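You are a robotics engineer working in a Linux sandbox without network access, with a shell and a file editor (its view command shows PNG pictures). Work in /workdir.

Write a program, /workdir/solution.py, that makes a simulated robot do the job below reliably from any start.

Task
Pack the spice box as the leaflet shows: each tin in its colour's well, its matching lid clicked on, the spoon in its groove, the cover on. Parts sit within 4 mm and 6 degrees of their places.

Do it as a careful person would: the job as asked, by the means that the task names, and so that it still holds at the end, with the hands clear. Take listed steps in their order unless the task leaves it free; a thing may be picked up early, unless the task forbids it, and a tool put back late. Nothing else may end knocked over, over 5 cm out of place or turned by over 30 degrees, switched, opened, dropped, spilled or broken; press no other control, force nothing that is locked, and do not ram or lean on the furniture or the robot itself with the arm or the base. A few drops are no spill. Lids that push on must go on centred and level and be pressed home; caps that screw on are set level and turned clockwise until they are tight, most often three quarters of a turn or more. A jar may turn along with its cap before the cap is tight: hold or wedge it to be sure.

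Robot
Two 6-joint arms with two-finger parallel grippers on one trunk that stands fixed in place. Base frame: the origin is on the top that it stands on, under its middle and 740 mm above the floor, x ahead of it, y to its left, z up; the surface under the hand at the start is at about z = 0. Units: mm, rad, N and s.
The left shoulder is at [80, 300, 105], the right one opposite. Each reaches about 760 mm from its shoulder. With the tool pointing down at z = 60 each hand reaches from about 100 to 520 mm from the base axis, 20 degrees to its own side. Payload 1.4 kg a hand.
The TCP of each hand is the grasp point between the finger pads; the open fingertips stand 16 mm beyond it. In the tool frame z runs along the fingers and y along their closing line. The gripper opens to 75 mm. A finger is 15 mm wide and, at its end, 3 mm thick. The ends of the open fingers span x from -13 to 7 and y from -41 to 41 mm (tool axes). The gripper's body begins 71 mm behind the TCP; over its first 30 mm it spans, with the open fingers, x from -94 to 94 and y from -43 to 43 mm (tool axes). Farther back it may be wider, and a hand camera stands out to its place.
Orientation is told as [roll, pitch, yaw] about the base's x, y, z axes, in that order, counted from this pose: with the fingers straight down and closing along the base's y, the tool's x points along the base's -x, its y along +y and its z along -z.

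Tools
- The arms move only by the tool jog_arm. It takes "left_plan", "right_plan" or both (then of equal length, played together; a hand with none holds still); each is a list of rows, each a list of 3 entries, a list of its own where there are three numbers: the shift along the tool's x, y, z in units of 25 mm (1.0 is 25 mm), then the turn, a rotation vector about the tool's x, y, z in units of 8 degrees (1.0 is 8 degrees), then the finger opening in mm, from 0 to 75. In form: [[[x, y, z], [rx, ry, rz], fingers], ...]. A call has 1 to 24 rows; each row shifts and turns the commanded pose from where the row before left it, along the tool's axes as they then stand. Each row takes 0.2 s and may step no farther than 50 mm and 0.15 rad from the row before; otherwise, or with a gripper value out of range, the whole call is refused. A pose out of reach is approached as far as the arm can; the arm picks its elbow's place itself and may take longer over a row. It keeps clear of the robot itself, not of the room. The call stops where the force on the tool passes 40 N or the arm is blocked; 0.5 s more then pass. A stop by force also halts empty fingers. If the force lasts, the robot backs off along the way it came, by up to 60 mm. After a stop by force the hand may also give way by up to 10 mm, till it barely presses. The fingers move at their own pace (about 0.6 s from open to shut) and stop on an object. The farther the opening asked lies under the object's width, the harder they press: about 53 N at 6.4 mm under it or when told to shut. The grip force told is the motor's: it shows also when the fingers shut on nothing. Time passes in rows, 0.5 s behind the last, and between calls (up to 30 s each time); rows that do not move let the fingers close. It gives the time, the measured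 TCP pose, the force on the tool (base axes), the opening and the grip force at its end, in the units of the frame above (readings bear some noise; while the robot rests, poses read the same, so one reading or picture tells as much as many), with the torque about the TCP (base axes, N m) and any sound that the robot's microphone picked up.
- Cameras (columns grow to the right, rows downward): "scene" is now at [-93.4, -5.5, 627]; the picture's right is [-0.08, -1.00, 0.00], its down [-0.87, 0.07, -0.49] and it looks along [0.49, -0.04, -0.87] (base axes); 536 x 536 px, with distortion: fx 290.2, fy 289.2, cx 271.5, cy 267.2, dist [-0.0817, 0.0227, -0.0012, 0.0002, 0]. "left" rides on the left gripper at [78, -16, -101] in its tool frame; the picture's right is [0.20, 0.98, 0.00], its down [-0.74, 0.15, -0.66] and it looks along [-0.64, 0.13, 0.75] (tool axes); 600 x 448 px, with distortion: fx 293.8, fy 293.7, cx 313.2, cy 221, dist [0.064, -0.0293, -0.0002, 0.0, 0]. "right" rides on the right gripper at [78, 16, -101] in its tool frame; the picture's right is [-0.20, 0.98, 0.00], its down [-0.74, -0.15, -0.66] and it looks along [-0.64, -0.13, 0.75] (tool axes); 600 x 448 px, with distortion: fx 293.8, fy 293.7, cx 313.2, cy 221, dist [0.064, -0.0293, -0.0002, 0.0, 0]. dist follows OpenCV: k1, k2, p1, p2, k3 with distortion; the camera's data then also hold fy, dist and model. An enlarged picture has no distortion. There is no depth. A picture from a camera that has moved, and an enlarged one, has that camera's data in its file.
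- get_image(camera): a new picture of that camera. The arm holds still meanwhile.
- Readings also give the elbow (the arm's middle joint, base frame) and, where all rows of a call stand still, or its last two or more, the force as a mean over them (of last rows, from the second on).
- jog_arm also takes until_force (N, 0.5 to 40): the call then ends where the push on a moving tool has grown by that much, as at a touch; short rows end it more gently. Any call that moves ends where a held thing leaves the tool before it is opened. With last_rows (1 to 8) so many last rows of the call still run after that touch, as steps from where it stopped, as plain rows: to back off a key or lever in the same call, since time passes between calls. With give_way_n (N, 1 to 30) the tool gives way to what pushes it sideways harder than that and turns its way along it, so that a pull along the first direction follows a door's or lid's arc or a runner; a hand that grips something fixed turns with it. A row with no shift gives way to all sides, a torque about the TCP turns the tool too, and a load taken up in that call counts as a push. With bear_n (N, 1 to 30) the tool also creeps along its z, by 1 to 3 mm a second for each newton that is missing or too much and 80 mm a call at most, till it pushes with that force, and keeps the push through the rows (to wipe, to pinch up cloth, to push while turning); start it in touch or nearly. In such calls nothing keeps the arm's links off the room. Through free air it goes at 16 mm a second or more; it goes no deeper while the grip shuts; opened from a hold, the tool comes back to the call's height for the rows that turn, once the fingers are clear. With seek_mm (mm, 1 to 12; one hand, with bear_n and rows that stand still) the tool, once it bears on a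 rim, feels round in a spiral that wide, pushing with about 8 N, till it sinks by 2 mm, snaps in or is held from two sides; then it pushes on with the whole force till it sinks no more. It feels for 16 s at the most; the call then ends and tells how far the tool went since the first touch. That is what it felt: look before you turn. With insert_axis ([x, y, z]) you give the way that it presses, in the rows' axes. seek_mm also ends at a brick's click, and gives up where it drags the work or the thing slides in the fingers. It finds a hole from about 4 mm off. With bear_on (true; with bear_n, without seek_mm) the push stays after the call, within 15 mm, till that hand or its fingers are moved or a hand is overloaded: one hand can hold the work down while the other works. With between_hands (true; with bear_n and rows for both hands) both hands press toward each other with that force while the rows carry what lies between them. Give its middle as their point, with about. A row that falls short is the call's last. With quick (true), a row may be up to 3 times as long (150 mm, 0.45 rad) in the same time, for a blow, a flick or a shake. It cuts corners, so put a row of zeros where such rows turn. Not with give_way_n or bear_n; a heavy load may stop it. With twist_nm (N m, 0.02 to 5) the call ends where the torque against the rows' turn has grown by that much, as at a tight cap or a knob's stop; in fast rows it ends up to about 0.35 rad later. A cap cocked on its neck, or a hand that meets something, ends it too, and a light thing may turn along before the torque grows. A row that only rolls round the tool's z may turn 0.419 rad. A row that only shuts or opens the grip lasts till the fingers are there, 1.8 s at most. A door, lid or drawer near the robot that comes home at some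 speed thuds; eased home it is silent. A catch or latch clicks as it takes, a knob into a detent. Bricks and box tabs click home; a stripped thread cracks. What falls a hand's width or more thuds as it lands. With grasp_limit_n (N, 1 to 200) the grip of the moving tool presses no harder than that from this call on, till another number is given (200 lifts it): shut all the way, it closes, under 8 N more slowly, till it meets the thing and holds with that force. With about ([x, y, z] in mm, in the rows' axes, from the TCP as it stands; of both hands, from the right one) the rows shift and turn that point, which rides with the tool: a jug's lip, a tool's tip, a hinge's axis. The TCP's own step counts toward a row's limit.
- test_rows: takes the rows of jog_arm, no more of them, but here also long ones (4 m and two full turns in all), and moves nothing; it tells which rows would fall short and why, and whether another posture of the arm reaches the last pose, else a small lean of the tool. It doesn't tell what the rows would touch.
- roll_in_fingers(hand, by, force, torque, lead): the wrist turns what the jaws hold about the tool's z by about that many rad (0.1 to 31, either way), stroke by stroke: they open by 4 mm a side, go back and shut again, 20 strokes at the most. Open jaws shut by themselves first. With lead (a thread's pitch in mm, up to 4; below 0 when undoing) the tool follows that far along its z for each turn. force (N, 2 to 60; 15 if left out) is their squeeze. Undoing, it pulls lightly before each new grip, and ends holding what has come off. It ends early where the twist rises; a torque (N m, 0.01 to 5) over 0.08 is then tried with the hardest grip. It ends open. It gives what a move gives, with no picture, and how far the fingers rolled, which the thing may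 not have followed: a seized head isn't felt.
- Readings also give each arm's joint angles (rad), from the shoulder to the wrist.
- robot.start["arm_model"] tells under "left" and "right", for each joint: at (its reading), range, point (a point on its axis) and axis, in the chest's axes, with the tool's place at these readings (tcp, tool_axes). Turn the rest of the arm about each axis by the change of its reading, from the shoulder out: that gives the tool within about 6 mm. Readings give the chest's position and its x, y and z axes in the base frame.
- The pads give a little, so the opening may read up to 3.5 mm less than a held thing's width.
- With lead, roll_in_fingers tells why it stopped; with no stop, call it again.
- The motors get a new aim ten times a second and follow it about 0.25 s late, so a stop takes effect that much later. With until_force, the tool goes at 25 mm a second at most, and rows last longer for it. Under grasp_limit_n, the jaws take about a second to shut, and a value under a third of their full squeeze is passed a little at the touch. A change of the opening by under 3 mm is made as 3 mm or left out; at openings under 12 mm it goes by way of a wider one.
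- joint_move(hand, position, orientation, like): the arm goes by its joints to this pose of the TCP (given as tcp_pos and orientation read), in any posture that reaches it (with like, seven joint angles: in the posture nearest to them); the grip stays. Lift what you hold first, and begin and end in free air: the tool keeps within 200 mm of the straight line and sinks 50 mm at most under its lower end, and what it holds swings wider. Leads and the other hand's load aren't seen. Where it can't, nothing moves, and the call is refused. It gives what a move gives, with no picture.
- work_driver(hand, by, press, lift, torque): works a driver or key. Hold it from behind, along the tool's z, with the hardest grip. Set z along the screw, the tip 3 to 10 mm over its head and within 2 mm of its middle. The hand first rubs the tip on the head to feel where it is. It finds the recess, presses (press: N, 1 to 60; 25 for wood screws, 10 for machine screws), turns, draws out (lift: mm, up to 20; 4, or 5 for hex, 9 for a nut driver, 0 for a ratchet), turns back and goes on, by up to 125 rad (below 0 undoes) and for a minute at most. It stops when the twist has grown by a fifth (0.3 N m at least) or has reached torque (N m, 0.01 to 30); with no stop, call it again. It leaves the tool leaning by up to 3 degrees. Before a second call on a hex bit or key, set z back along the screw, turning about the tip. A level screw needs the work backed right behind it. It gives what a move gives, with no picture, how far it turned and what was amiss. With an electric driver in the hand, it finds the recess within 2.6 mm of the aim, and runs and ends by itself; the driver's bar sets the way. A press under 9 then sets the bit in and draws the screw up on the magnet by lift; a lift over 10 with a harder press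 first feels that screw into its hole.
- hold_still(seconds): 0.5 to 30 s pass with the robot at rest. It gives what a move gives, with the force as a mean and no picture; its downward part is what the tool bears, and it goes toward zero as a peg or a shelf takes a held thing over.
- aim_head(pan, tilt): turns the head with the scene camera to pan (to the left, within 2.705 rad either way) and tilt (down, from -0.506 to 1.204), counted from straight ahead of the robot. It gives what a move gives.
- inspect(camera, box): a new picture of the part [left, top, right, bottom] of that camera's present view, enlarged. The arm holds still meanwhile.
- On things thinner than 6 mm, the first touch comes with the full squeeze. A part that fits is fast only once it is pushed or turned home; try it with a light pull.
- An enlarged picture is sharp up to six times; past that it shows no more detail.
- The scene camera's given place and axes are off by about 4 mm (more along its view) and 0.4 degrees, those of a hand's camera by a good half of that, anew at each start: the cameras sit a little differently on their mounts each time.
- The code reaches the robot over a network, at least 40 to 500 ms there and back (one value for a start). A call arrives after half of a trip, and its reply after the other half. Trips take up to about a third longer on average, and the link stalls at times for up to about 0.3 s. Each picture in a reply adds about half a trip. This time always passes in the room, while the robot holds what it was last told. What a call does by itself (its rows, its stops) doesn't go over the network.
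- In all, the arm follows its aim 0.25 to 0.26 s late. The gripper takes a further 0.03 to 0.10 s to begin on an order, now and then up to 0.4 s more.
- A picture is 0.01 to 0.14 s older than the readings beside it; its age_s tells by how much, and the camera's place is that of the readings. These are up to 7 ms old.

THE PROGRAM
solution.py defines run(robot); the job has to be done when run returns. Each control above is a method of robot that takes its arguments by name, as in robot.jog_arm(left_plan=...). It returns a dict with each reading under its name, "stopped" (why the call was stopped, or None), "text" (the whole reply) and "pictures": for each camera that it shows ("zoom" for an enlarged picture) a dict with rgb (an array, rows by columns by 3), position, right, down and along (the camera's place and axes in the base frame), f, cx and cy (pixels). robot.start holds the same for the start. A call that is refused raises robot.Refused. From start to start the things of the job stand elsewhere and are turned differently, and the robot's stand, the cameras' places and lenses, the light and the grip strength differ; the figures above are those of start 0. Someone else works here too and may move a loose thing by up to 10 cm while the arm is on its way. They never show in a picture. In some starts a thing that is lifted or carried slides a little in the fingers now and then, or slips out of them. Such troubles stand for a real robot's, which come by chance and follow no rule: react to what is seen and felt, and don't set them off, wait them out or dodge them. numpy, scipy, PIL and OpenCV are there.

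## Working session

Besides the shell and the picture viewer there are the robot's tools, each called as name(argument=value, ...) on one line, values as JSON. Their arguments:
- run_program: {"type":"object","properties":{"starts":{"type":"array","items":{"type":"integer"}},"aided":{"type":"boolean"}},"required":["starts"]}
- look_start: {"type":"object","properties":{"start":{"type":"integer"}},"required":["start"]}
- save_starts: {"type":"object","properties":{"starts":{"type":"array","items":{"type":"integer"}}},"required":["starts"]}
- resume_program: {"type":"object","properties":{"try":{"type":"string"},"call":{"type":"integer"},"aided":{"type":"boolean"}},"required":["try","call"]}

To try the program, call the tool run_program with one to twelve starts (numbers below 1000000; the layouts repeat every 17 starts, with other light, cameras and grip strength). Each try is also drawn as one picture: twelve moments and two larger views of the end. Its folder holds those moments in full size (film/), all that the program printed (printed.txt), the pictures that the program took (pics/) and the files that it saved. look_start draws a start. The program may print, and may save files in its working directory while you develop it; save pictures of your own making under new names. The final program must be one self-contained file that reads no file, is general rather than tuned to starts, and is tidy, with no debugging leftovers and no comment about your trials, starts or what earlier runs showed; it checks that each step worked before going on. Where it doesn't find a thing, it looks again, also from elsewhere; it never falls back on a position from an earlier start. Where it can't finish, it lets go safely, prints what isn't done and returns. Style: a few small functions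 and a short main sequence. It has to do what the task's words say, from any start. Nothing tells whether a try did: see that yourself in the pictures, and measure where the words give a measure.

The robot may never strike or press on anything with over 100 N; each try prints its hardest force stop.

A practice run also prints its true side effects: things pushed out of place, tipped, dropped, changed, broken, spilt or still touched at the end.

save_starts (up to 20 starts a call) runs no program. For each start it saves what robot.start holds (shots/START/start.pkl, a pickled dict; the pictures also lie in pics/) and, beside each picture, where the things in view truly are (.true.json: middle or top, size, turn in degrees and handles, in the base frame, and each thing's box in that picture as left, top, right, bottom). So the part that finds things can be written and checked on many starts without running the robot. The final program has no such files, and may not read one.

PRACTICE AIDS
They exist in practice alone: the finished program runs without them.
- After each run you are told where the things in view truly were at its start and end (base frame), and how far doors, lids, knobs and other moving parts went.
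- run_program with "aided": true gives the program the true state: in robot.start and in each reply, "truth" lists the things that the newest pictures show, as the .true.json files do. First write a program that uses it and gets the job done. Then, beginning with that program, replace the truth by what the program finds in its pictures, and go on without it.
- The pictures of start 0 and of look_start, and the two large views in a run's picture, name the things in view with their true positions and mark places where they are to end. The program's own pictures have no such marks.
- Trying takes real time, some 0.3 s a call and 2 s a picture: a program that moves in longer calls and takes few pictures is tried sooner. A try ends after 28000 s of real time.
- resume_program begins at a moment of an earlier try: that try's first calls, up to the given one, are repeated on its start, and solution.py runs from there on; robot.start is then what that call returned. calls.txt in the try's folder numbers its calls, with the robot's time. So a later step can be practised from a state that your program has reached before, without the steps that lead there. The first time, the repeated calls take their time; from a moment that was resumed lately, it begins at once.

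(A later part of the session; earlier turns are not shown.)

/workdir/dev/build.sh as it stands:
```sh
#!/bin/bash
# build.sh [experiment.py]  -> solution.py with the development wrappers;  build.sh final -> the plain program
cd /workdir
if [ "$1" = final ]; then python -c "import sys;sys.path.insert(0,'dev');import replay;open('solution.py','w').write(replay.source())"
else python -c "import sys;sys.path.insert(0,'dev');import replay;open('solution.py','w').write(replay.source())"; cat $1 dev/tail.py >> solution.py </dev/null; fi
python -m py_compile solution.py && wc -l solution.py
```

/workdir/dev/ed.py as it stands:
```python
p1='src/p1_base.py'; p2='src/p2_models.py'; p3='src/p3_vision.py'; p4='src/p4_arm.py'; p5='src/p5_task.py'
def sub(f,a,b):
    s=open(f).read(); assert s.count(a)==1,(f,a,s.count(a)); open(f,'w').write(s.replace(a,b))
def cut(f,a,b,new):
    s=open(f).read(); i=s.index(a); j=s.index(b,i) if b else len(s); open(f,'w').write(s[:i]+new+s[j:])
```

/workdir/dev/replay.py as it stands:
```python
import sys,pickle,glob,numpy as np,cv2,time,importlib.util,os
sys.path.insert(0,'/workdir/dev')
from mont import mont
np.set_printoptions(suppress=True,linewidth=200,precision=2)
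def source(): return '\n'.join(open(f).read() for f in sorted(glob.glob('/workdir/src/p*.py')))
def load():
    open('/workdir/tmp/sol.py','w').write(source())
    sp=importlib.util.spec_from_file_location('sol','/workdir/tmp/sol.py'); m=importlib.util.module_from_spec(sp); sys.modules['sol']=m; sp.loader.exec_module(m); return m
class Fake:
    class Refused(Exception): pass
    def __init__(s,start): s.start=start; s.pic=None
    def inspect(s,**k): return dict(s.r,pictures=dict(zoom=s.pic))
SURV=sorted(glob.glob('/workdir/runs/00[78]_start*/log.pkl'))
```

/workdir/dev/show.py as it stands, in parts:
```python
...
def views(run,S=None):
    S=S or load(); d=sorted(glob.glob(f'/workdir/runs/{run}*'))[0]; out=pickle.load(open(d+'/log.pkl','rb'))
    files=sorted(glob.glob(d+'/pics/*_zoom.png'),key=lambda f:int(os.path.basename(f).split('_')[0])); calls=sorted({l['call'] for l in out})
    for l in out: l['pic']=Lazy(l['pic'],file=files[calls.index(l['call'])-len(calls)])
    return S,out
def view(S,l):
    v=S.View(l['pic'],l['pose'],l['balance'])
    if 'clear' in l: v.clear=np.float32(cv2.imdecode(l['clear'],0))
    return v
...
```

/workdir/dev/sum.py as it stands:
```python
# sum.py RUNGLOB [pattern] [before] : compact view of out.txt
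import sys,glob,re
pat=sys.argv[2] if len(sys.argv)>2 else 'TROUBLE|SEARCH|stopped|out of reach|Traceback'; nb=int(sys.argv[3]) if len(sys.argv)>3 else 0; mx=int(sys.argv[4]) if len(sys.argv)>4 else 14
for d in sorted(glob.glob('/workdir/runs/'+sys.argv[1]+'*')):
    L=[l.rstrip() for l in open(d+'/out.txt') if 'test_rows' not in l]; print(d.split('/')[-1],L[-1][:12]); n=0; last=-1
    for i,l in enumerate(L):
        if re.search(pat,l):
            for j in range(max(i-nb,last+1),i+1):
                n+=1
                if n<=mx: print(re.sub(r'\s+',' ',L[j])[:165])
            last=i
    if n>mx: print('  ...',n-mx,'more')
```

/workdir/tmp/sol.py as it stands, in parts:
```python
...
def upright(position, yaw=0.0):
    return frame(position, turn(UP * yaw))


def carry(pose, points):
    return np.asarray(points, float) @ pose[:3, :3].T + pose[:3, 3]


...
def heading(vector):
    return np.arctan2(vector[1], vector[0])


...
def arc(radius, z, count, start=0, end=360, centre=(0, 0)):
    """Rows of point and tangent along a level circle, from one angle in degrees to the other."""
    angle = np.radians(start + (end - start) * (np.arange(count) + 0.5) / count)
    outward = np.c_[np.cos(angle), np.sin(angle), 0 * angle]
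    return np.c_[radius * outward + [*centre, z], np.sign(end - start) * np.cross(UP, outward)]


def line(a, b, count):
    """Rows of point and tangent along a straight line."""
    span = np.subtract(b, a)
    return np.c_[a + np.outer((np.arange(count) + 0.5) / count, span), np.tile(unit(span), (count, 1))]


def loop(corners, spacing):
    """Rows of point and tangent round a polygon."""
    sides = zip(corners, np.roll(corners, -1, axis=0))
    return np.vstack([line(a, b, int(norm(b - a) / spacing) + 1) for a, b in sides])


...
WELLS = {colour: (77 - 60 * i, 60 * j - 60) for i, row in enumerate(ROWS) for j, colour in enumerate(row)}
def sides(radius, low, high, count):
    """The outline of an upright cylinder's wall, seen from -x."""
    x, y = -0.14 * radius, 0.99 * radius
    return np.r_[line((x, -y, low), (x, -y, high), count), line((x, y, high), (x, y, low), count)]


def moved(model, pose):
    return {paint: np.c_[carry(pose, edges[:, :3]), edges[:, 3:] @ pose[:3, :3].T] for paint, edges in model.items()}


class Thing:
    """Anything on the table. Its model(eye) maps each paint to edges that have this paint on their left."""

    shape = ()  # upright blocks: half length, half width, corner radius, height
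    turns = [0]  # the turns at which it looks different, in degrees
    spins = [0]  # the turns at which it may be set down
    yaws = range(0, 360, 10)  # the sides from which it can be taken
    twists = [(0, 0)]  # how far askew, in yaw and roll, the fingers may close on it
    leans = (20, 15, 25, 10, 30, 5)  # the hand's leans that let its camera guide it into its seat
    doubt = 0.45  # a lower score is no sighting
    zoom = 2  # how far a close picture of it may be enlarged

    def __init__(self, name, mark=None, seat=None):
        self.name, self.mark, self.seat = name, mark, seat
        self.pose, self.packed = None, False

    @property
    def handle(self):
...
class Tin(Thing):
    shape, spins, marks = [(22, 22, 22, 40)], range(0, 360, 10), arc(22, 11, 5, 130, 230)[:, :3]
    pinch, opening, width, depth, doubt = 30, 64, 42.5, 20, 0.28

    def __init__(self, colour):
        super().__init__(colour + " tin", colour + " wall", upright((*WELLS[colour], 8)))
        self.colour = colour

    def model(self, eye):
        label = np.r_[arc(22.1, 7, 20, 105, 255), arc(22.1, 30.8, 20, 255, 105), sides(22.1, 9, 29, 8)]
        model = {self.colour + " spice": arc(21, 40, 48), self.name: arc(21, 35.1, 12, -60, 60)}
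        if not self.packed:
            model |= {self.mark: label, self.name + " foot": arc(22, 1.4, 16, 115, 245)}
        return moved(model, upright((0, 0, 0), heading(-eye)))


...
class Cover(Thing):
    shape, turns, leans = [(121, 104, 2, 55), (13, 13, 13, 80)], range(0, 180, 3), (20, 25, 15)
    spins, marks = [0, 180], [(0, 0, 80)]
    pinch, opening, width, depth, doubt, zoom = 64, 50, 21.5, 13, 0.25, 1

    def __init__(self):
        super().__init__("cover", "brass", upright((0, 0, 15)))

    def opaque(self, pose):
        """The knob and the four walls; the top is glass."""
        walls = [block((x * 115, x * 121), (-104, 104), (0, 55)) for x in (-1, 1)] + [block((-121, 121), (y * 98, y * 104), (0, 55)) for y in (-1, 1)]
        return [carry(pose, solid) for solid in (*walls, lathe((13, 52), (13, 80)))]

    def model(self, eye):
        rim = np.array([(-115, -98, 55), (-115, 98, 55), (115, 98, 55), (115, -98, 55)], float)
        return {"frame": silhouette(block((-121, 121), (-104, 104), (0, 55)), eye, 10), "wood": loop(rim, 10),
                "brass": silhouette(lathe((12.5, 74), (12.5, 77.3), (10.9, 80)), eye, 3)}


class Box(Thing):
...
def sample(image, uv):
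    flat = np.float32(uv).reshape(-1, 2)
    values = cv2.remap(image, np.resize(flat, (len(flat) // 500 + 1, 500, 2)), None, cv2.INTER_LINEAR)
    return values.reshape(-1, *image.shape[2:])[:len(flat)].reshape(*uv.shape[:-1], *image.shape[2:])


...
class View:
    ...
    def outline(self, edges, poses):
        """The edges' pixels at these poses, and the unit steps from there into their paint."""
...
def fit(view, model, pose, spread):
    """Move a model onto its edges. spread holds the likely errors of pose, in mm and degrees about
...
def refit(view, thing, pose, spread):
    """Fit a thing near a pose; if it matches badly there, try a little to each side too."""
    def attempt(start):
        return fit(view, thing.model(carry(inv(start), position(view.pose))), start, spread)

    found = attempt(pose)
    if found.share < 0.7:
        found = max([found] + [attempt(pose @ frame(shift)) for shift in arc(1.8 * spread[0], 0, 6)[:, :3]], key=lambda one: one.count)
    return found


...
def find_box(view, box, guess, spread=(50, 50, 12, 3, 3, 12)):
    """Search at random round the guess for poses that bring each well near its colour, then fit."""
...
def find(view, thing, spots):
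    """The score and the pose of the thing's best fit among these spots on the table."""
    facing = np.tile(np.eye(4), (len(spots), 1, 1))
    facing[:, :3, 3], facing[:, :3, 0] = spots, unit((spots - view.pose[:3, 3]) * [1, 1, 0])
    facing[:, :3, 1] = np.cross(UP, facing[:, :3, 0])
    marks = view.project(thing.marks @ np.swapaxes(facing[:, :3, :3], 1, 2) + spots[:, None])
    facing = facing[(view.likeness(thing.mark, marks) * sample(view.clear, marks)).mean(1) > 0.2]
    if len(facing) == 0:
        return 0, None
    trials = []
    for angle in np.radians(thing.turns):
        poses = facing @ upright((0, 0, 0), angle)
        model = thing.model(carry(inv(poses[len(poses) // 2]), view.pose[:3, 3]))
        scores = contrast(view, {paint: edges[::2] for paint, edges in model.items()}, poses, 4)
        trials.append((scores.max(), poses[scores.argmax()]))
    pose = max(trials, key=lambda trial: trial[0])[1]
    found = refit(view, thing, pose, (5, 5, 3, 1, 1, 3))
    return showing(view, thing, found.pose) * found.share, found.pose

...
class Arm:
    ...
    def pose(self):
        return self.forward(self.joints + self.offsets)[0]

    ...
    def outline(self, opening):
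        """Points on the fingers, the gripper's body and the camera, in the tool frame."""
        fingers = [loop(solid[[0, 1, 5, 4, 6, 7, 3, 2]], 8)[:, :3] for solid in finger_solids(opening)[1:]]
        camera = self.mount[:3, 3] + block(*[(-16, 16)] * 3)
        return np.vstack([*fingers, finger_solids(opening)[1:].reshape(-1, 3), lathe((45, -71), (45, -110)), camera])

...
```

```bash
cd /workdir && python - <<'E'
import sys; sys.path.insert(0,'dev')
from ed import *
sub(p3,'''    pose = max(trials, key=lambda trial: trial[0])[1]
    found = refit(view, thing, pose, (5, 5, 3, 1, 1, 3))
''','''    score, pose = max(trials, key=lambda trial: trial[0])
    if score < thing.doubt / 2:
        return 0, None
    found = refit(view, thing, pose, (5, 5, 3, 1, 1, 3))
''')
sub(p2,'doubt = 0.45  #','doubt = 0.35  #')
sub(p2,'30, 64, 42.5, 20, 0.28','30, 64, 42.5, 20, 0.22')
sub(p2,'21.5, 13, 0.25, 1','21.5, 13, 0.28, 1')
sub(p3,'    if found.share < 0.7:\n','    if 0 < found.share < 0.6:\n')
E
dev/build.sh
```

```text
1048 solution.py
```

run_program(starts=[17,20,28,31])

```text
start 17: the program ran to its end; ended at 245 s after 176 calls; force stops 0; side effects: sb black lid is still touched; picture: runs/016_start17/film.png
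truly, at the start (base frame, mm): spice box middle [394.0, 114.0, 14.0], turned -94.0 degrees; yellow turmeric tin middle [367.0, 268.0, 20.0], turned -83.0 degrees; black pepper tin middle [226.0, -306.0, 20.0], turned -65.0 degrees; red chilli tin middle [433.0, 364.0, 20.0], turned -85.0 degrees; green fennel tin middle [216.0, 248.0, 20.0], turned -75.0 degrees; white salt tin middle [433.0, -402.0, 20.0], turned -90.0 degrees; brown cumin tin middle [352.0, 364.0, 20.0], turned -77.0 degrees; orange sambar tin middle [169.0, -396.0, 20.0], turned -110.0 degrees; purple mustard tin middle [445.0, 290.0, 20.0], turned -82.0 degrees; blue dal tin middle [272.0, 338.0, 20.0], turned -82.0 degrees; spice box cover middle [410.0, -254.0, 40.0], turned -91.0 degrees; yellow tin lid middle [174.0, 175.0, 12.0], turned -13.0 degrees; black tin lid middle [489.0, -47.0, 12.0], turned 21.0 degrees; red tin lid middle [522.0, 283.0, 12.0], turned 9.0 degrees; green tin lid middle [135.0, -82.0, 12.0], turned -20.0 degrees; white tin lid middle [523.0, 360.0, 12.0], turned 6.0 degrees
truly, at the end (base frame, mm): spice box middle [394.0, 114.0, 14.0], turned -94.0 degrees; yellow turmeric tin middle [475.0, 167.0, 28.0], turned -123.0 degrees; black pepper tin middle [471.0, 107.0, 28.0], turned 46.0 degrees; red chilli tin middle [466.0, 48.0, 28.0], turned -136.0 degrees; green fennel tin middle [216.0, 248.0, 20.0], turned -75.0 degrees; white salt tin middle [433.0, -402.0, 20.0], turned -90.0 degrees; brown cumin tin middle [352.0, 364.0, 20.0], turned -77.0 degrees; orange sambar tin middle [169.0, -396.0, 20.0], turned -110.0 degrees; purple mustard tin middle [445.0, 290.0, 20.0], turned -82.0 degrees; blue dal tin middle [272.0, 338.0, 20.0], turned -82.0 degrees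; spice spoon middle [607.0, 169.0, 10.0], turned -79.0 degrees; spice box cover middle [410.0, -254.0, 40.0], turned -91.0 degrees; yellow tin lid middle [174.0, 175.0, 12.0], turned -13.0 degrees; black tin lid middle [471.0, 107.0, 54.0], turned 39.0 degrees; red tin lid middle [466.0, 48.0, 53.0], turned -24.0 degrees; green tin lid middle [135.0, -82.0, 12.0], turned -20.0 degrees
CRASH ", line 989, in call
    r = getattr(s._r, name)(**k); _T[1] += 1
           ~~~~~~~~~~~~^^
Refused: 31 is not a number from 1 to 30

start 20: the program ran to its end; ended at 310 s after 208 calls; force stops 0; side effects: sb yellow lid is still touched; picture: runs/016_start20/film.png
truly, at the start (base frame, mm): spice box middle [396.0, 108.0, 14.0], turned -89.0 degrees; yellow turmeric tin middle [347.0, 273.0, 20.0], turned -90.0 degrees; black pepper tin middle [340.0, -391.0, 20.0], turned -85.0 degrees; red chilli tin middle [442.0, 385.0, 20.0], turned -114.0 degrees; green fennel tin middle [228.0, 280.0, 20.0], turned -110.0 degrees; white salt tin middle [407.0, -388.0, 20.0], turned -93.0 degrees; brown cumin tin middle [359.0, 370.0, 20.0], turned -103.0 degrees; orange sambar tin middle [218.0, -366.0, 20.0], turned -99.0 degrees; purple mustard tin middle [442.0, 290.0, 20.0], turned -76.0 degrees; blue dal tin middle [241.0, 380.0, 20.0], turned -99.0 degrees; spice spoon middle [560.0, 170.0, 10.0], turned -76.0 degrees; spice box cover middle [399.0, -238.0, 40.0], turned -88.0 degrees; yellow tin lid middle [184.0, 207.0, 12.0], turned 12.0 degrees; black tin lid middle [491.0, -72.0, 12.0], turned 22.0 degrees; red tin lid middle [512.0, 273.0, 12.0], turned 0.0 degrees; green tin lid middle [102.0, -107.0, 12.0], turned 34.0 degrees
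truly, at the end (base frame, mm): spice box middle [396.0, 108.0, 14.0], turned -89.0 degrees; yellow turmeric tin middle [473.0, 170.0, 28.0], turned -141.0 degrees; black pepper tin middle [474.0, 109.0, 28.0], turned -63.0 degrees; red chilli tin middle [474.0, 50.0, 28.0], turned -148.0 degrees; green fennel tin middle [228.0, 280.0, 20.0], turned -110.0 degrees; white salt tin middle [407.0, -388.0, 20.0], turned -93.0 degrees; brown cumin tin middle [359.0, 370.0, 20.0], turned -103.0 degrees; orange sambar tin middle [218.0, -366.0, 20.0], turned -99.0 degrees; purple mustard tin middle [442.0, 290.0, 20.0], turned -76.0 degrees; blue dal tin middle [241.0, 380.0, 20.0], turned -99.0 degrees; spice spoon middle [560.0, 170.0, 10.0], turned -76.0 degrees; spice box cover middle [399.0, -238.0, 40.0], turned -88.0 degrees; yellow tin lid middle [476.0, 167.0, 60.0], turned 6.0 degrees; black tin lid middle [474.0, 109.0, 53.0], turned 54.0 degrees; red tin lid middle [474.0, 50.0, 53.0], turned -23.0 degrees; green tin lid middle [102.0, -107.0, 12.0], turned 34.0 degrees
CRASH ", line 989, in call
    r = getattr(s._r, name)(**k); _T[1] += 1
           ~~~~~~~~~~~~^^
Refused: 31 is not a number from 1 to 30

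start 28: the program ran to its end; ended at 275 s after 197 calls; force stops 0; side effects: sb red lid is still touched; picture: runs/016_start28/film.png
truly, at the start (base frame, mm): spice box middle [389.0, 104.0, 14.0], turned -90.0 degrees; yellow turmeric tin middle [357.0, 271.0, 20.0], turned -77.0 degrees; black pepper tin middle [339.0, -404.0, 20.0], turned -96.0 degrees; red chilli tin middle [432.0, 363.0, 20.0], turned -113.0 degrees; green fennel tin middle [234.0, 276.0, 20.0], turned -67.0 degrees; white salt tin middle [404.0, -397.0, 20.0], turned -87.0 degrees; brown cumin tin middle [341.0, 383.0, 20.0], turned -100.0 degrees; orange sambar tin middle [159.0, -267.0, 20.0], turned -119.0 degrees; purple mustard tin middle [424.0, 259.0, 20.0], turned -101.0 degrees; blue dal tin middle [259.0, 378.0, 20.0], turned -78.0 degrees; spice spoon middle [593.0, 173.0, 10.0], turned -104.0 degrees; spice box cover middle [408.0, -248.0, 40.0], turned -91.0 degrees; yellow tin lid middle [217.0, 177.0, 12.0], turned 0.0 degrees; black tin lid middle [454.0, -53.0, 12.0], turned -26.0 degrees; red tin lid middle [504.0, 267.0, 12.0], turned -5.0 degrees; green tin lid middle [121.0, -66.0, 12.0], turned -23.0 degrees
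truly, at the end (base frame, mm): spice box middle [390.0, 104.0, 14.0], turned -90.0 degrees; yellow turmeric tin middle [466.0, 163.0, 28.0], turned -126.0 degrees; black pepper tin middle [466.0, 105.0, 28.0], turned 12.0 degrees; red chilli tin middle [468.0, 44.0, 28.0], turned -152.0 degrees; green fennel tin middle [234.0, 276.0, 20.0], turned -67.0 degrees; white salt tin middle [404.0, -397.0, 20.0], turned -87.0 degrees; brown cumin tin middle [341.0, 383.0, 20.0], turned -100.0 degrees; orange sambar tin middle [159.0, -267.0, 20.0], turned -119.0 degrees; purple mustard tin middle [424.0, 259.0, 20.0], turned -101.0 degrees; spice spoon middle [593.0, 173.0, 10.0], turned -104.0 degrees; spice box cover middle [408.0, -248.0, 40.0], turned -91.0 degrees; yellow tin lid middle [217.0, 177.0, 12.0], turned 0.0 degrees; black tin lid middle [454.0, -53.0, 12.0], turned -26.0 degrees; red tin lid middle [467.0, 44.0, 54.0], turned -30.0 degrees; green tin lid middle [121.0, -66.0, 12.0], turned -23.0 degrees; white tin lid middle [520.0, 344.0, 12.0], turned 1.0 degrees
the black tin is not where it was
CRASH ", line 989, in call
    r = getattr(s._r, name)(**k); _T[1] += 1
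           ~~~~~~~~~~~~^^
Refused: 31 is not a number from 1 to 30

start 31: the program ran to its end; ended at 220 s after 157 calls; force stops 0; side effects: sb red lid is still touched; picture: runs/016_start31/film.png
truly, at the start (base frame, mm): spice box middle [404.0, 101.0, 14.0], turned -87.0 degrees; yellow turmeric tin middle [348.0, 274.0, 20.0], turned -101.0 degrees; black pepper tin middle [356.0, -398.0, 20.0], turned -85.0 degrees; red chilli tin middle [439.0, 375.0, 20.0], turned -85.0 degrees; green fennel tin middle [262.0, 265.0, 20.0], turned -89.0 degrees; white salt tin middle [426.0, -390.0, 20.0], turned -99.0 degrees; brown cumin tin middle [339.0, 359.0, 20.0], turned -82.0 degrees; orange sambar tin middle [260.0, -405.0, 20.0], turned -104.0 degrees; purple mustard tin middle [424.0, 290.0, 20.0], turned -94.0 degrees; blue dal tin middle [251.0, 352.0, 20.0], turned -58.0 degrees; spice spoon middle [578.0, 168.0, 10.0], turned -80.0 degrees; spice box cover middle [401.0, -243.0, 40.0], turned -89.0 degrees; yellow tin lid middle [190.0, 204.0, 12.0], turned 5.0 degrees; black tin lid middle [452.0, -77.0, 12.0], turned -10.0 degrees; red tin lid middle [503.0, 279.0, 12.0], turned 10.0 degrees; white tin lid middle [510.0, 357.0, 12.0], turned 3.0 degrees
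truly, at the end (base frame, mm): spice box middle [404.0, 101.0, 14.0], turned -87.0 degrees; yellow turmeric tin middle [477.0, 166.0, 28.0], turned -149.0 degrees; black pepper tin middle [480.0, 105.0, 28.0], turned 2.0 degrees; red chilli tin middle [484.0, 45.0, 28.0], turned -130.0 degrees; green fennel tin middle [262.0, 265.0, 20.0], turned -89.0 degrees; white salt tin middle [426.0, -390.0, 20.0], turned -99.0 degrees; brown cumin tin middle [339.0, 359.0, 20.0], turned -82.0 degrees; orange sambar tin middle [260.0, -405.0, 20.0], turned -104.0 degrees; purple mustard tin middle [424.0, 290.0, 20.0], turned -94.0 degrees; blue dal tin middle [251.0, 352.0, 20.0], turned -58.0 degrees; spice spoon middle [578.0, 168.0, 10.0], turned -80.0 degrees; spice box cover middle [401.0, -243.0, 40.0], turned -89.0 degrees; yellow tin lid middle [190.0, 204.0, 12.0], turned 5.0 degrees; black tin lid middle [452.0, -77.0, 12.0], turned -10.0 degrees; red tin lid middle [484.0, 45.0, 54.0], turned -20.0 degrees; white tin lid middle [510.0, 357.0, 12.0], turned 3.0 degrees
the red tin is not where it was
CRASH ", line 989, in call
    r = getattr(s._r, name)(**k); _T[1] += 1
           ~~~~~~~~~~~~^^
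Refused: 31 is not a number from 1 to 30
```

```bash
cd /workdir && python dev/sum.py 016 'Traceback' 7 8 | cut -c1-150; python dev/sum.py 016 'heard' 1 8; grep -n "bear_n" runs/016_start31/calls.txt | cut -c1-600 | tail -3
```

```text
016_start17 
 236.7 #169 move l seat [455.6 91.3 86.3] err [ 0.4 -1.5 4.9] [-0.2 -0.5 -0.2] F [-0.4, -0.3, 1.0] w 14.50
 236.7 #170 fit look_at_load black lid v64 0.93/80 sc0.30 d [-0.1 0.9 -0.6] [0. 0. 0.1] at [459.7 89.1 61.2]
 236.7 #170 fit find_box_again box v64 0.75/127 sc0.22 d [ 0.2 -1.8 -1.5] [0.1 0.4 0.5] at [382.8 96. -7.6]
 237.9 #171 move l seat [455.9 90.1 75.8] err [ 0.5 -0.1 0.4] [ 0. 0. -0.1] F [0.7, -0.2, 1.2] w 14.50
 237.9 #172 fit look_at_load black lid v65 0.92/80 sc0.33 d [-0.4 -0.4 -0. ] [ 0.1 -0.2 0.5] at [459.6 88.2 46.7]
 237.9 #172 fit find_box_again box v65 0.79/115 sc0.12 d [-0.9 -0.8 1.3] [ 0.2 0.6 -0.1] at [382. 95.2 -6.4]
 240.1 #173 move l press_home [455.2 89.2 58.1] err [1.9 0.4 5.1] [-0.1 -0.5 -0.1] F [-0.7, 0.9, 6.6] w 14.50
 244.3 #175 Traceback (most recent call last):
016_start20 
 302.5 #203 move l seat [464.5 172.7 78. ] err [-0.1 -1.2 0.2] [-0. -0. 0.] F [0.2, -0.2, 0.7] w 14.00
 302.5 #204 fit look_at_load yellow lid v75 0.88/75 sc0.14 d [0.2 0.4 0. ] [0.2 0.2 1.5] at [468.6 170.6 49.7]
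 302.5 #204 fit find_box_again box v75 0.70/83 sc0.05 d [-0.7 -1.7 -0.8] [-0.2 0.4 -0.4] at [392.1 108.1 -5.3]
 305.2 #205 > jog_arm {} {'head pan, tilt': [0.009, 1.014]}
 305.2 #205 move l press_home [464.3 170.5 58.1] err [ 0.2 -0.1 12.3] [-0.2 -0.6 0.4] F [-0.9, 1.6, 8.9] w 14.00
 307.4 #206 > jog_arm {'bear_n': 16} {'head pan, tilt': [0.009, 1.014]}
 309.7 #207 > jog_arm {'bear_n': 24} {'head pan, tilt': [0.009, 1.014]}
 309.7 #207 Traceback (most recent call last):
016_start28 
 267.4 #190 move l seat [451.4 37.6 87.7] err [-0. 0.8 -1.9] [ 0.2 0.3 -0.2] F [3.2, -1.4, 0.5] w 14.10
 267.4 #191 fit look_at_load red lid v77 0.93/79 sc0.37 d [-0.7 0.3 -0.1] [0.1 0.3 0.1] at [455.1 37.2 56.6]
 267.4 #191 fit find_box_again box v77 0.89/48 sc0.17 d [ 2.9 2.1 -0.5] [-0.1 -0. 0.4] at [382.1 98.4 -4.9]
 268.6 #192 move l seat [455.2 40.2 77.9] err [0.7 0.2 1. ] [-0.1 0.2 0.1] F [1.2, -2.3, 0.2] w 14.10
 268.6 #193 fit look_at_load red lid v78 0.88/76 sc0.41 d [-0.5 -0.1 0. ] [0.1 0.3 0.1] at [459.4 38.7 50. ]
 268.6 #193 fit find_box_again box v78 0.90/44 sc0.14 d [ 0.8 0.7 -0.9] [-0. -0.2 -0.7] at [382.9 99.1 -5.9]
 270.9 #194 move l press_home [455.4 40. 57.8] err [ 0. -1.6 8.5] [-0.9 -0.4 0.2] F [2.3, -1.4, 2.5] w 14.10
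 274.9 #196 Traceback (most recent call last):
016_start31 
 211.3 #150 fit look_at_load red lid v58 0.91/78 sc0.44 d [-0.4 -0.1 0. ] [-0. -0.2 -1.2] at [479.6 39. 50.7]
 211.3 #150 fit find_box_again box v58 0.96/48 sc0.14 d [ 0.1 1.2 -0.5] [-0. -0. -0.7] at [397.7 94.9 -4.2]
 212.6 #151 move l seat [474.4 40.6 78. ] err [-1. 1.3 -2.2] [ 0. 0.4 -0.1] F [0.5, 0.0, 1.1] w 14.40
 212.6 #152 fit look_at_load red lid v59 0.92/78 sc0.45 d [-0.3 -0.1 0.1] [ 0. 0.1 -0.5] at [476.2 40.2 46.7]
 212.6 #152 fit find_box_again box v59 0.97/36 sc0.14 d [-0.2 0. -0.8] [-0.1 -0. 0. ] at [397.5 94.9 -4.9]
 213.9 #153 move l seat [474. 40.6 77.3] err [ 0.8 -0.2 -1.6] [-0. -0.2 0.2] F [0.1, 0.3, -0.6] w 14.40
 215.6 #154 move l press_home [474. 40.6 59.3] err [ 1.3 -0.4 7.5] [-0.6 -0.9 -0.2] F [0.7, 0.0, 2.9] w 14.40
 219.8 #156 Traceback (most recent call last):
016_start17 
 214.7 #148 move l press_home [447.9 32. 55.5] err [ 1.2 -0.8 7.3] [-0.2 -0.3 -0.2] F [1.2, 0.1, 4.9] w 14.50
 218.9 #150 > jog_arm {'bear_n': 24} {'heard': 'snap'}
016_start20 
 243.0 #153 > jog_arm {'bear_n': 16} {'head pan, tilt': [0.009, 1.014]}
 245.2 #154 > jog_arm {'bear_n': 24} {'head pan, tilt': [0.009, 1.014], 'heard': 'snap'}
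 275.8 #181 > jog_arm {'bear_n': 16} {'head pan, tilt': [0.009, 1.014]}
 278.0 #182 > jog_arm {'bear_n': 24} {'head pan, tilt': [0.009, 1.014], 'heard': 'snap'}
016_start28 
016_start31 
```

```bash
cd /workdir && python dev/show.py 016_start20 73 75 016_start28 76 78
```

```text
(no output)
```

View /workdir/tmp/a.png

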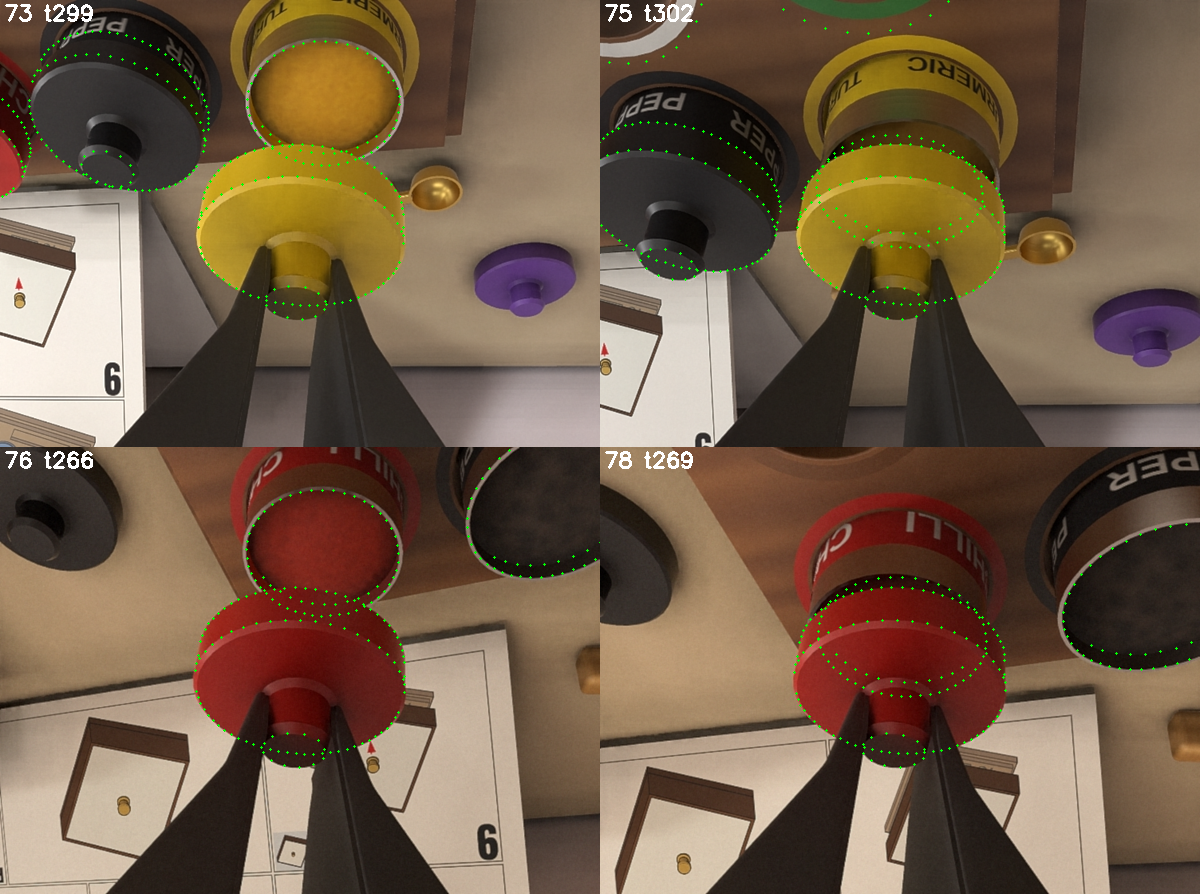

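```bash
cd /workdir && cat > tmp/tgt.py <<'E'
import sys,re; sys.path.insert(0,'dev')
from show import *
S=load(); ims=[]
def model(th,eye):
    c=th.colour
    m={c+" spice":S.arc(21,40,48),th.name:S.arc(21,35.1,12,-60,60),th.mark:np.r_[S.arc(22.1,30.8,24,255,105),S.sides(22.1,22,30,4)],'steel':S.sides(22,32,40,4)}
    return S.moved(m,S.upright((0,0,0),S.heading(-eye)))
for run in sys.argv[1:]:
  L=views(run,S)[1]; last=None
  for i,l in enumerate(L):
    fs={f['who']:f for f in l['fits']}
    if 'look_at_load' in fs and 'find_box_again' in fs and 'lid' in fs['look_at_load']['name']:
        n=fs['look_at_load']['name']; b=fs['find_box_again']; th=S.Tin(n.split()[0]); v=view(S,l); v.clear=np.float32(cv2.imdecode(b['clear'],0))
        p=S.upright(b['prior'][:3,3],S.heading(b['prior'][:3,0]))@th.seat; q=S.upright(b['pose'][:3,3],S.heading(b['pose'][:3,0]))@th.seat
        m=model(th,S.carry(S.inv(p),v.pose[:3,3])); F=S.fit(v,m,p,(4,4,2,.5,.5,.1))
        top=S.carry(F.pose,[0,0,40]); lid=fs['look_at_load']['pose'][:3,3]
        print(run[-8:],i,n[:3],'tin',top.round(1),f'{F.share:.2f}/{F.count}','box',S.carry(q,[0,0,40]).round(1),'lid',lid.round(1))
E
python tmp/tgt.py 016_start28 016_start31 016_start20 016_start17
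```

```text
_start28 76 red tin [455.7  35.8  43.5] 0.94/75 box [456.   36.   43.5] lid [454.8  33.   82.7]
_start28 77 red tin [456.3  38.3  45.5] 0.92/48 box [459.3  38.7  43.1] lid [455.1  37.2  56.6]
_start28 78 red tin [457.5  37.5  43.8] 0.89/41 box [459.4  38.5  42.1] lid [459.4  38.7  50. ]
_start31 56 red tin [477.5  39.3  44.3] 0.95/74 box [478.   38.8  43.4] lid [478.7  39.2  82.4]
_start31 57 red tin [477.9  39.1  44.9] 0.93/53 box [478.3  38.8  44.3] lid [478.6  39.5  56.6]
_start31 58 red tin [477.7  39.2  44.9] 0.82/36 box [477.7  38.9  43.8] lid [479.6  39.   50.7]
_start31 59 red tin [477.3  39.3  44.3] 0.96/25 box [477.5  39.   43.1] lid [476.2  40.2  46.7]
_start20 55 red tin [467.2  51.8  44.2] 0.95/78 box [467.   51.8  44.6] lid [466.6  51.4  84.9]
_start20 56 red tin [468.3  53.4  45.4] 0.93/53 box [468.2  53.2  45.5] lid [467.2  52.5  58.2]
_start20 57 red tin [467.3  54.1  46.5] 0.94/29 box [469.4  53.8  43.8] lid [466.9  53.3  50.5]
_start20 58 red tin [468.   54.1  44.8] 1.00/22 box [469.8  54.1  42.8] lid [467.3  54.2  45.2]
_start20 64 bla tin [468.3 114.1  44.7] 0.93/83 box [468.3 113.7  44.9] lid [469.6 113.5  83.9]
_start20 65 bla tin [467.2 112.7  44.1] 0.95/61 box [464.6 112.5  45.8] lid [466.4 113.2  57.8]
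_start20 66 bla tin [467.3 111.8  44.7] 0.98/45 box [465.9 111.2  45.8] lid [464.2 113.   52.4]
_start20 67 bla tin [466.7 111.7  44.3] 0.96/46 box [467.7 110.1  43.9] lid [466.7 111.7  50.4]
_start20 73 yel tin [465.6 175.   42.9] 0.95/80 box [463.9 174.4  45.8] lid [465.6 171.3  83.3]
_start20 74 yel tin [464.  174.8  45.2] 0.93/57 box [468.5 171.4  43.5] lid [462.5 175.4  61.5]
_start20 75 yel tin [464.7 172.5  42.8] 0.86/49 box [468.3 169.1  42.7] lid [468.6 170.6  49.7]
_start17 55 red tin [450.2  27.8  41.4] 0.97/78 box [450.2  27.4  41.1] lid [450.2  25.7  79.9]
_start17 56 red tin [450.7  28.2  42.1] 0.97/58 box [450.8  28.   41.7] lid [450.6  27.2  56.9]
_start17 57 red tin [451.4  29.8  41.5] 0.94/31 box [452.   29.7  40.1] lid [450.7  29.1  47.4]
_start17 63 bla tin [459.2  89.9  41.6] 0.97/86 box [459.2  89.9  41.8] lid [460.2  91.6  82.7]
_start17 64 bla tin [458.5  89.8  40.2] 0.96/65 box [459.5  88.7  40.4] lid [459.7  89.1  61.2]
_start17 65 bla tin [457.7  88.9  41.5] 0.83/39 box [458.6  87.8  41.6] lid [459.6  88.2  46.7]
```

```bash
cd /workdir && cat > tmp/bx.py <<'E'
import sys; sys.path.insert(0,'dev')
from show import *
S,L=views('016_start31'); ims=[]
def rect(x,y,z,c=(0,0)): return S.loop(np.array([(-x,-y,z),(x,-y,z),(x,y,z),(-x,y,z)],float)+[*c,0],8)
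for i in (2,3):
    l=L[i]; v=view(S,l); F=S.find_box(v,S.Box(),S.upright((400,110,0))); print(F.share,F.count)
    im=cv2.resize(l['pic']['rgb'],None,fx=2,fy=2,interpolation=cv2.INTER_CUBIC)
    for e in (rect(114.5,97,28),rect(121,104,15),rect(121,104,0),rect(13,58,28,(-92,0))):
        for u in v.outline(e,F.pose)[0]: cv2.circle(im,tuple(((u+.5)*2-.5).round().astype(int)),1,(0,255,0),-1)
    ims.append(im[:620,150:1100])
cv2.imwrite('tmp/a.png',np.vstack(ims)[...,::-1])
E
python tmp/bx.py; python dev/sum.py 016 TROUBLE 2
```

```text
0.6545454545454545 72
0.96 240
016_start17 
016_start20 
016_start28 
 122.1 #68 fit look_at black tin v29 0.10/13 sc-0.02 d [-12.4 -0.2 -2. ] [ 1.1 -0.6 0.1] at [ 313. -402.7 -5.3]
 122.1 #69 spot black tinNone
 122.1 #69 TROUBLE the black tin is not where it was
016_start31 
 98.4 #45 fit look_at red tin v21 0.10/13 sc0.00 d [ 9.5 11.2 2.8] [-0.9 0.6 -0. ] at [452.4 383.9 -9.5]
 98.4 #46 spot red tin[478 427 -6]
 98.4 #46 TROUBLE the red tin is not where it was
```

View /workdir/tmp/a.png

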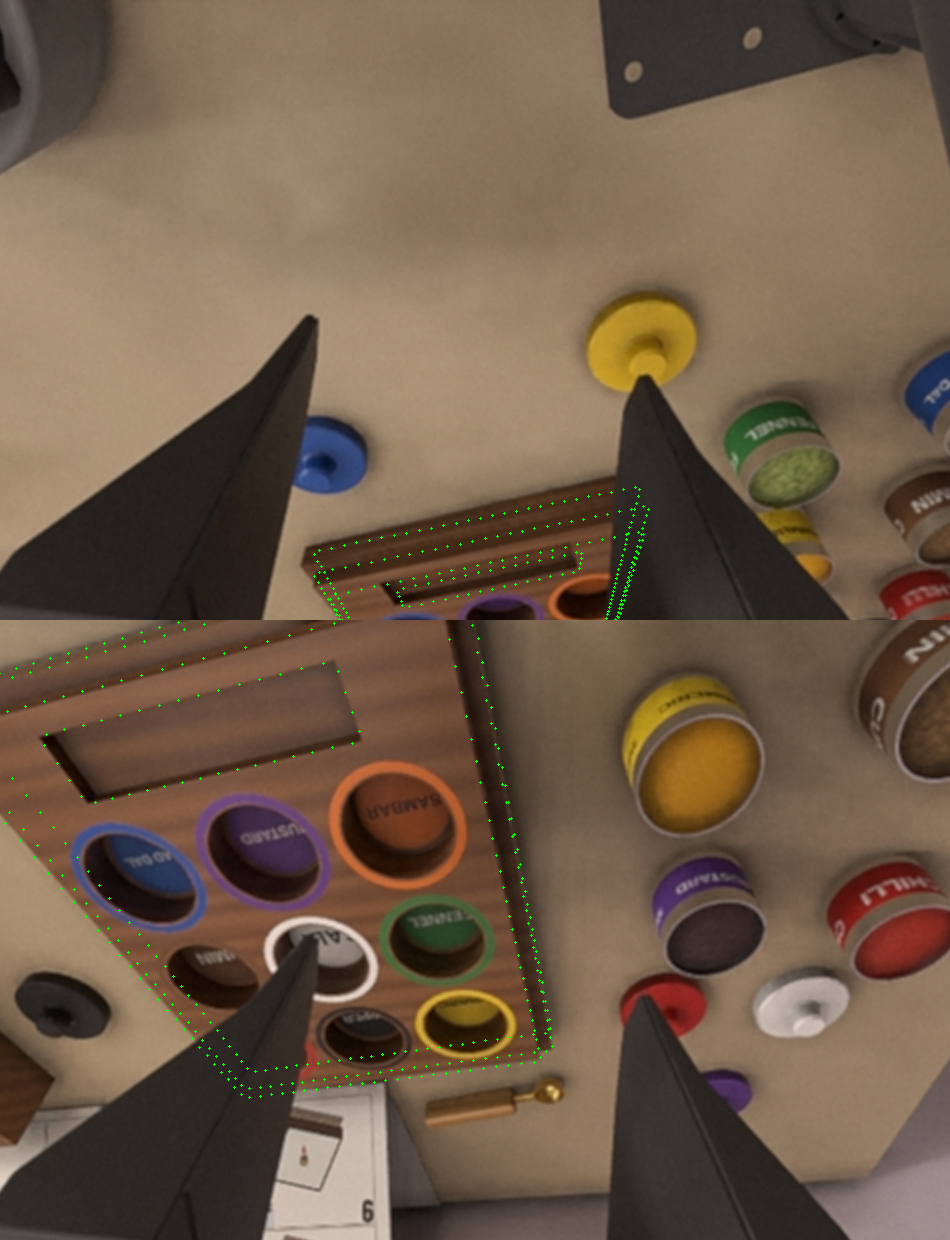

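```bash
cd /workdir && cat > tmp/bx2.py <<'E'
import sys; sys.path.insert(0,'dev')
from show import *
S=load(); R={}
E={}
for nm,(x,y,z,c) in dict(block=(114.5,97,28,0),foot=(121,104,15,0),base=(121,104,0,0),groove=(13,58,28,-92)).items():
    P=np.array([(-x,-y,z),(x,-y,z),(x,y,z),(-x,y,z)],float)+[c,0,0]
    for k,s in enumerate(('-y','+x','+y','-x')): E[nm+s]=S.line(P[k],P[(k+1)%4],20)[2:-2]
E['inner']=np.vstack([S.arc(23.2,28,24,centre=w) for w in S.WELLS.values()]); E['outer']=np.vstack([S.arc(27.8,28,24,centre=w) for w in S.WELLS.values()])
for run in ('016_start31','016_start20','016_start17','016_start28','015_start22'):
  L=views(run,S)[1]
  for l in L[:21]:
    fs=[f for f in l['fits'] if f['name']=='box' and f['share']>.8 and f['count']>130]
    if not fs: continue
    v=view(S,l); v.clear=np.float32(cv2.imdecode(fs[0]['clear'],0)); pose=fs[0]['pose']
    eye=S.carry(S.inv(pose),v.pose[:3,3])
    for n,e in E.items():
        out=np.cross(e[:,3:],S.UP); ds=np.arange(-3,3.01,.1); sc=[]
        if n[:4] in('foot','base') and ((eye-e[:,:3])*out).sum(1).mean()<0: continue
        for d in ds:
            uv,inw=v.outline(np.c_[e[:,:3]+d*out,e[:,3:]],pose); ok=S.sample(v.clear,uv)>.99
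            sc.append((np.linalg.norm(S.sample(v.tone,uv+inw*.7)-S.sample(v.tone,uv-inw*.7),axis=1)*ok).sum()/max(ok.sum(),1) if ok.sum()>6 else 0)
        if max(sc)>.04: R.setdefault(n,[]).append((ds[np.argmax(sc)],max(sc)))
for n,r in sorted(R.items()): r=np.array(r); print(n,len(r),'med',np.median(r[:,0]).round(2),'iqr',np.percentile(r[:,0],[25,75]),'contrast',np.median(r[:,1]).round(2))
E
python tmp/bx2.py
```

```text
base+y 11 med -1.0 iqr [-2.45 -0.45] contrast 0.14
base-x 19 med 0.5 iqr [-0.35  1.75] contrast 0.17
base-y 20 med -1.55 iqr [-2.82  2.13] contrast 0.11
block+x 34 med 2.15 iqr [-1.27  3.  ] contrast 0.09
block+y 43 med -0.4 iqr [-2.55  1.1 ] contrast 0.14
block-x 26 med 1.25 iqr [-0.2   2.33] contrast 0.14
block-y 34 med -0.5 iqr [-2.55  1.68] contrast 0.18
foot+y 12 med -0.4 iqr [-1.2   0.98] contrast 0.14
foot-x 21 med 1.2 iqr [-1.7  2.2] contrast 0.12
foot-y 21 med 1.5 iqr [-1.1  3. ] contrast 0.12
groove+x 44 med 1.3 iqr [-0.05  1.95] contrast 0.17
groove+y 19 med 1.9 iqr [0.15 2.9 ] contrast 0.08
groove-x 16 med -1.2 iqr [-2.2   0.23] contrast 0.06
groove-y 20 med -0.65 iqr [-1.4  1.5] contrast 0.17
inner 48 med -0.5 iqr [-2.2   1.85] contrast 0.14
outer 48 med -1.5 iqr [-3.   1.7] contrast 0.13
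```

```bash
cd /workdir && sed -i "s/v.clear=np.float32(cv2.imdecode(fs\[0\]\['clear'\],0)); pose=fs\[0\]\['pose'\]/v.clear=np.float32(cv2.imdecode(fs[0]['clear'],0)); pose=S.find_box(v,S.Box(),S.upright((400,110,0))).pose/" tmp/bx2.py && python tmp/bx2.py
```

```text
base+y 10 med -0.8 iqr [-1.1  -0.35] contrast 0.17
base-x 19 med -1.4 iqr [-2.05 -0.75] contrast 0.24
base-y 17 med -0.3 iqr [-0.6  0. ] contrast 0.25
block+x 39 med -1.9 iqr [-2.2 -1.5] contrast 0.34
block+y 45 med -0.2 iqr [-1.3  0.2] contrast 0.29
block-x 21 med -0.6 iqr [-0.7  0.4] contrast 0.3
block-y 41 med 0.2 iqr [-1.2  1.5] contrast 0.26
foot+y 10 med -0.65 iqr [-0.77 -0.6 ] contrast 0.16
foot-x 19 med -0.3 iqr [-0.9   0.05] contrast 0.13
foot-y 18 med 1.3 iqr [0.08 2.08] contrast 0.18
groove+x 41 med -0.1 iqr [-0.2  0. ] contrast 0.37
groove+y 31 med -0.7 iqr [-1.05 -0.2 ] contrast 0.24
groove-x 28 med 0.1 iqr [-0.25  0.33] contrast 0.17
groove-y 32 med -0.5 iqr [-0.9 -0.1] contrast 0.43
inner 48 med -0.5 iqr [-0.72 -0.5 ] contrast 0.47
outer 48 med 0.2 iqr [0.1 0.3] contrast 0.37
```

```bash
cd /workdir && cat > tmp/bx3.py <<'E'
import sys; sys.path.insert(0,'dev')
from show import *
S=load(); R={}
E={}
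for nm,(x,y,z,c) in dict(block=(114.5,97,28,0),foot=(121,104,15,0),base=(121,104,0,0),groove=(13,58,28,-92)).items():
    P=np.array([(-x,-y,z),(x,-y,z),(x,y,z),(-x,y,z)],float)+[c,0,0]
    for k,s in enumerate(('-y','+x','+y','-x')): E[nm+s]=S.line(P[k],P[(k+1)%4],60)[2:-2]
E['inner']=np.vstack([S.arc(23.2,28,48,centre=w) for w in S.WELLS.values()]); E['outer']=np.vstack([S.arc(27.8,28,48,centre=w) for w in S.WELLS.values()])
for run in sys.argv[1:]:
  L=views(run,S)[1]
  for l in L[21:]:
    fs=[f for f in l['fits'] if f['name']=='box' and f['who']=='find_box_again']
    if not fs or not any('tin' in f['name'] and f['who']=='look_at_load' for f in l['fits']): continue
    v=view(S,l); v.clear=np.float32(cv2.imdecode(fs[0]['clear'],0))
    m={c:S.arc(27.8,28,72,centre=w) for c,w in S.WELLS.items() if c!='brown' and c in fs[0]['model'] and len(fs[0]['model'][c])==36}
    F=S.fit(v,m,fs[0]['pose'],(2,2,2,.3,.3,.5)); pose=F.pose
    if F.count<90: continue
    eye=S.carry(S.inv(pose),v.pose[:3,3])
    for n,e in E.items():
        out=np.cross(e[:,3:],S.UP); ds=np.arange(-3,3.01,.1); sc=[]
        if n[:4] in('foot','base') and ((eye-e[:,:3])*out).sum(1).mean()<0: continue
        for d in ds:
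            uv,inw=v.outline(np.c_[e[:,:3]+d*out,e[:,3:]],pose); ok=S.sample(v.clear,uv)>.99
            sc.append((np.linalg.norm(S.sample(v.tone,uv+inw*.7)-S.sample(v.tone,uv-inw*.7),axis=1)*ok).sum()/max(ok.sum(),1) if ok.sum()>6 else 0)
        if max(sc)>.04: R.setdefault(n,[]).append((ds[np.argmax(sc)],max(sc)))
for n,r in sorted(R.items()): r=np.array(r); print(n,len(r),'med',np.median(r[:,0]).round(2),'iqr',np.percentile(r[:,0],[25,75]),'contrast',np.median(r[:,1]).round(2))
E
python tmp/bx3.py 016_start31 016_start20 016_start17 016_start28 015_start22 015_start28 015_start31
```

```text
base+y 23 med -2.5 iqr [-2.65 -2.4 ] contrast 0.17
block+x 65 med -1.0 iqr [-1.1 -0.8] contrast 0.37
block+y 25 med -0.1 iqr [-0.2 -0.1] contrast 0.19
block-y 63 med -0.6 iqr [-0.9  -0.25] contrast 0.22
foot+y 24 med 1.8 iqr [-0.12  2.03] contrast 0.17
inner 65 med -0.5 iqr [-0.5 -0.3] contrast 0.29
outer 65 med 0.0 iqr [0. 0.] contrast 0.29
```

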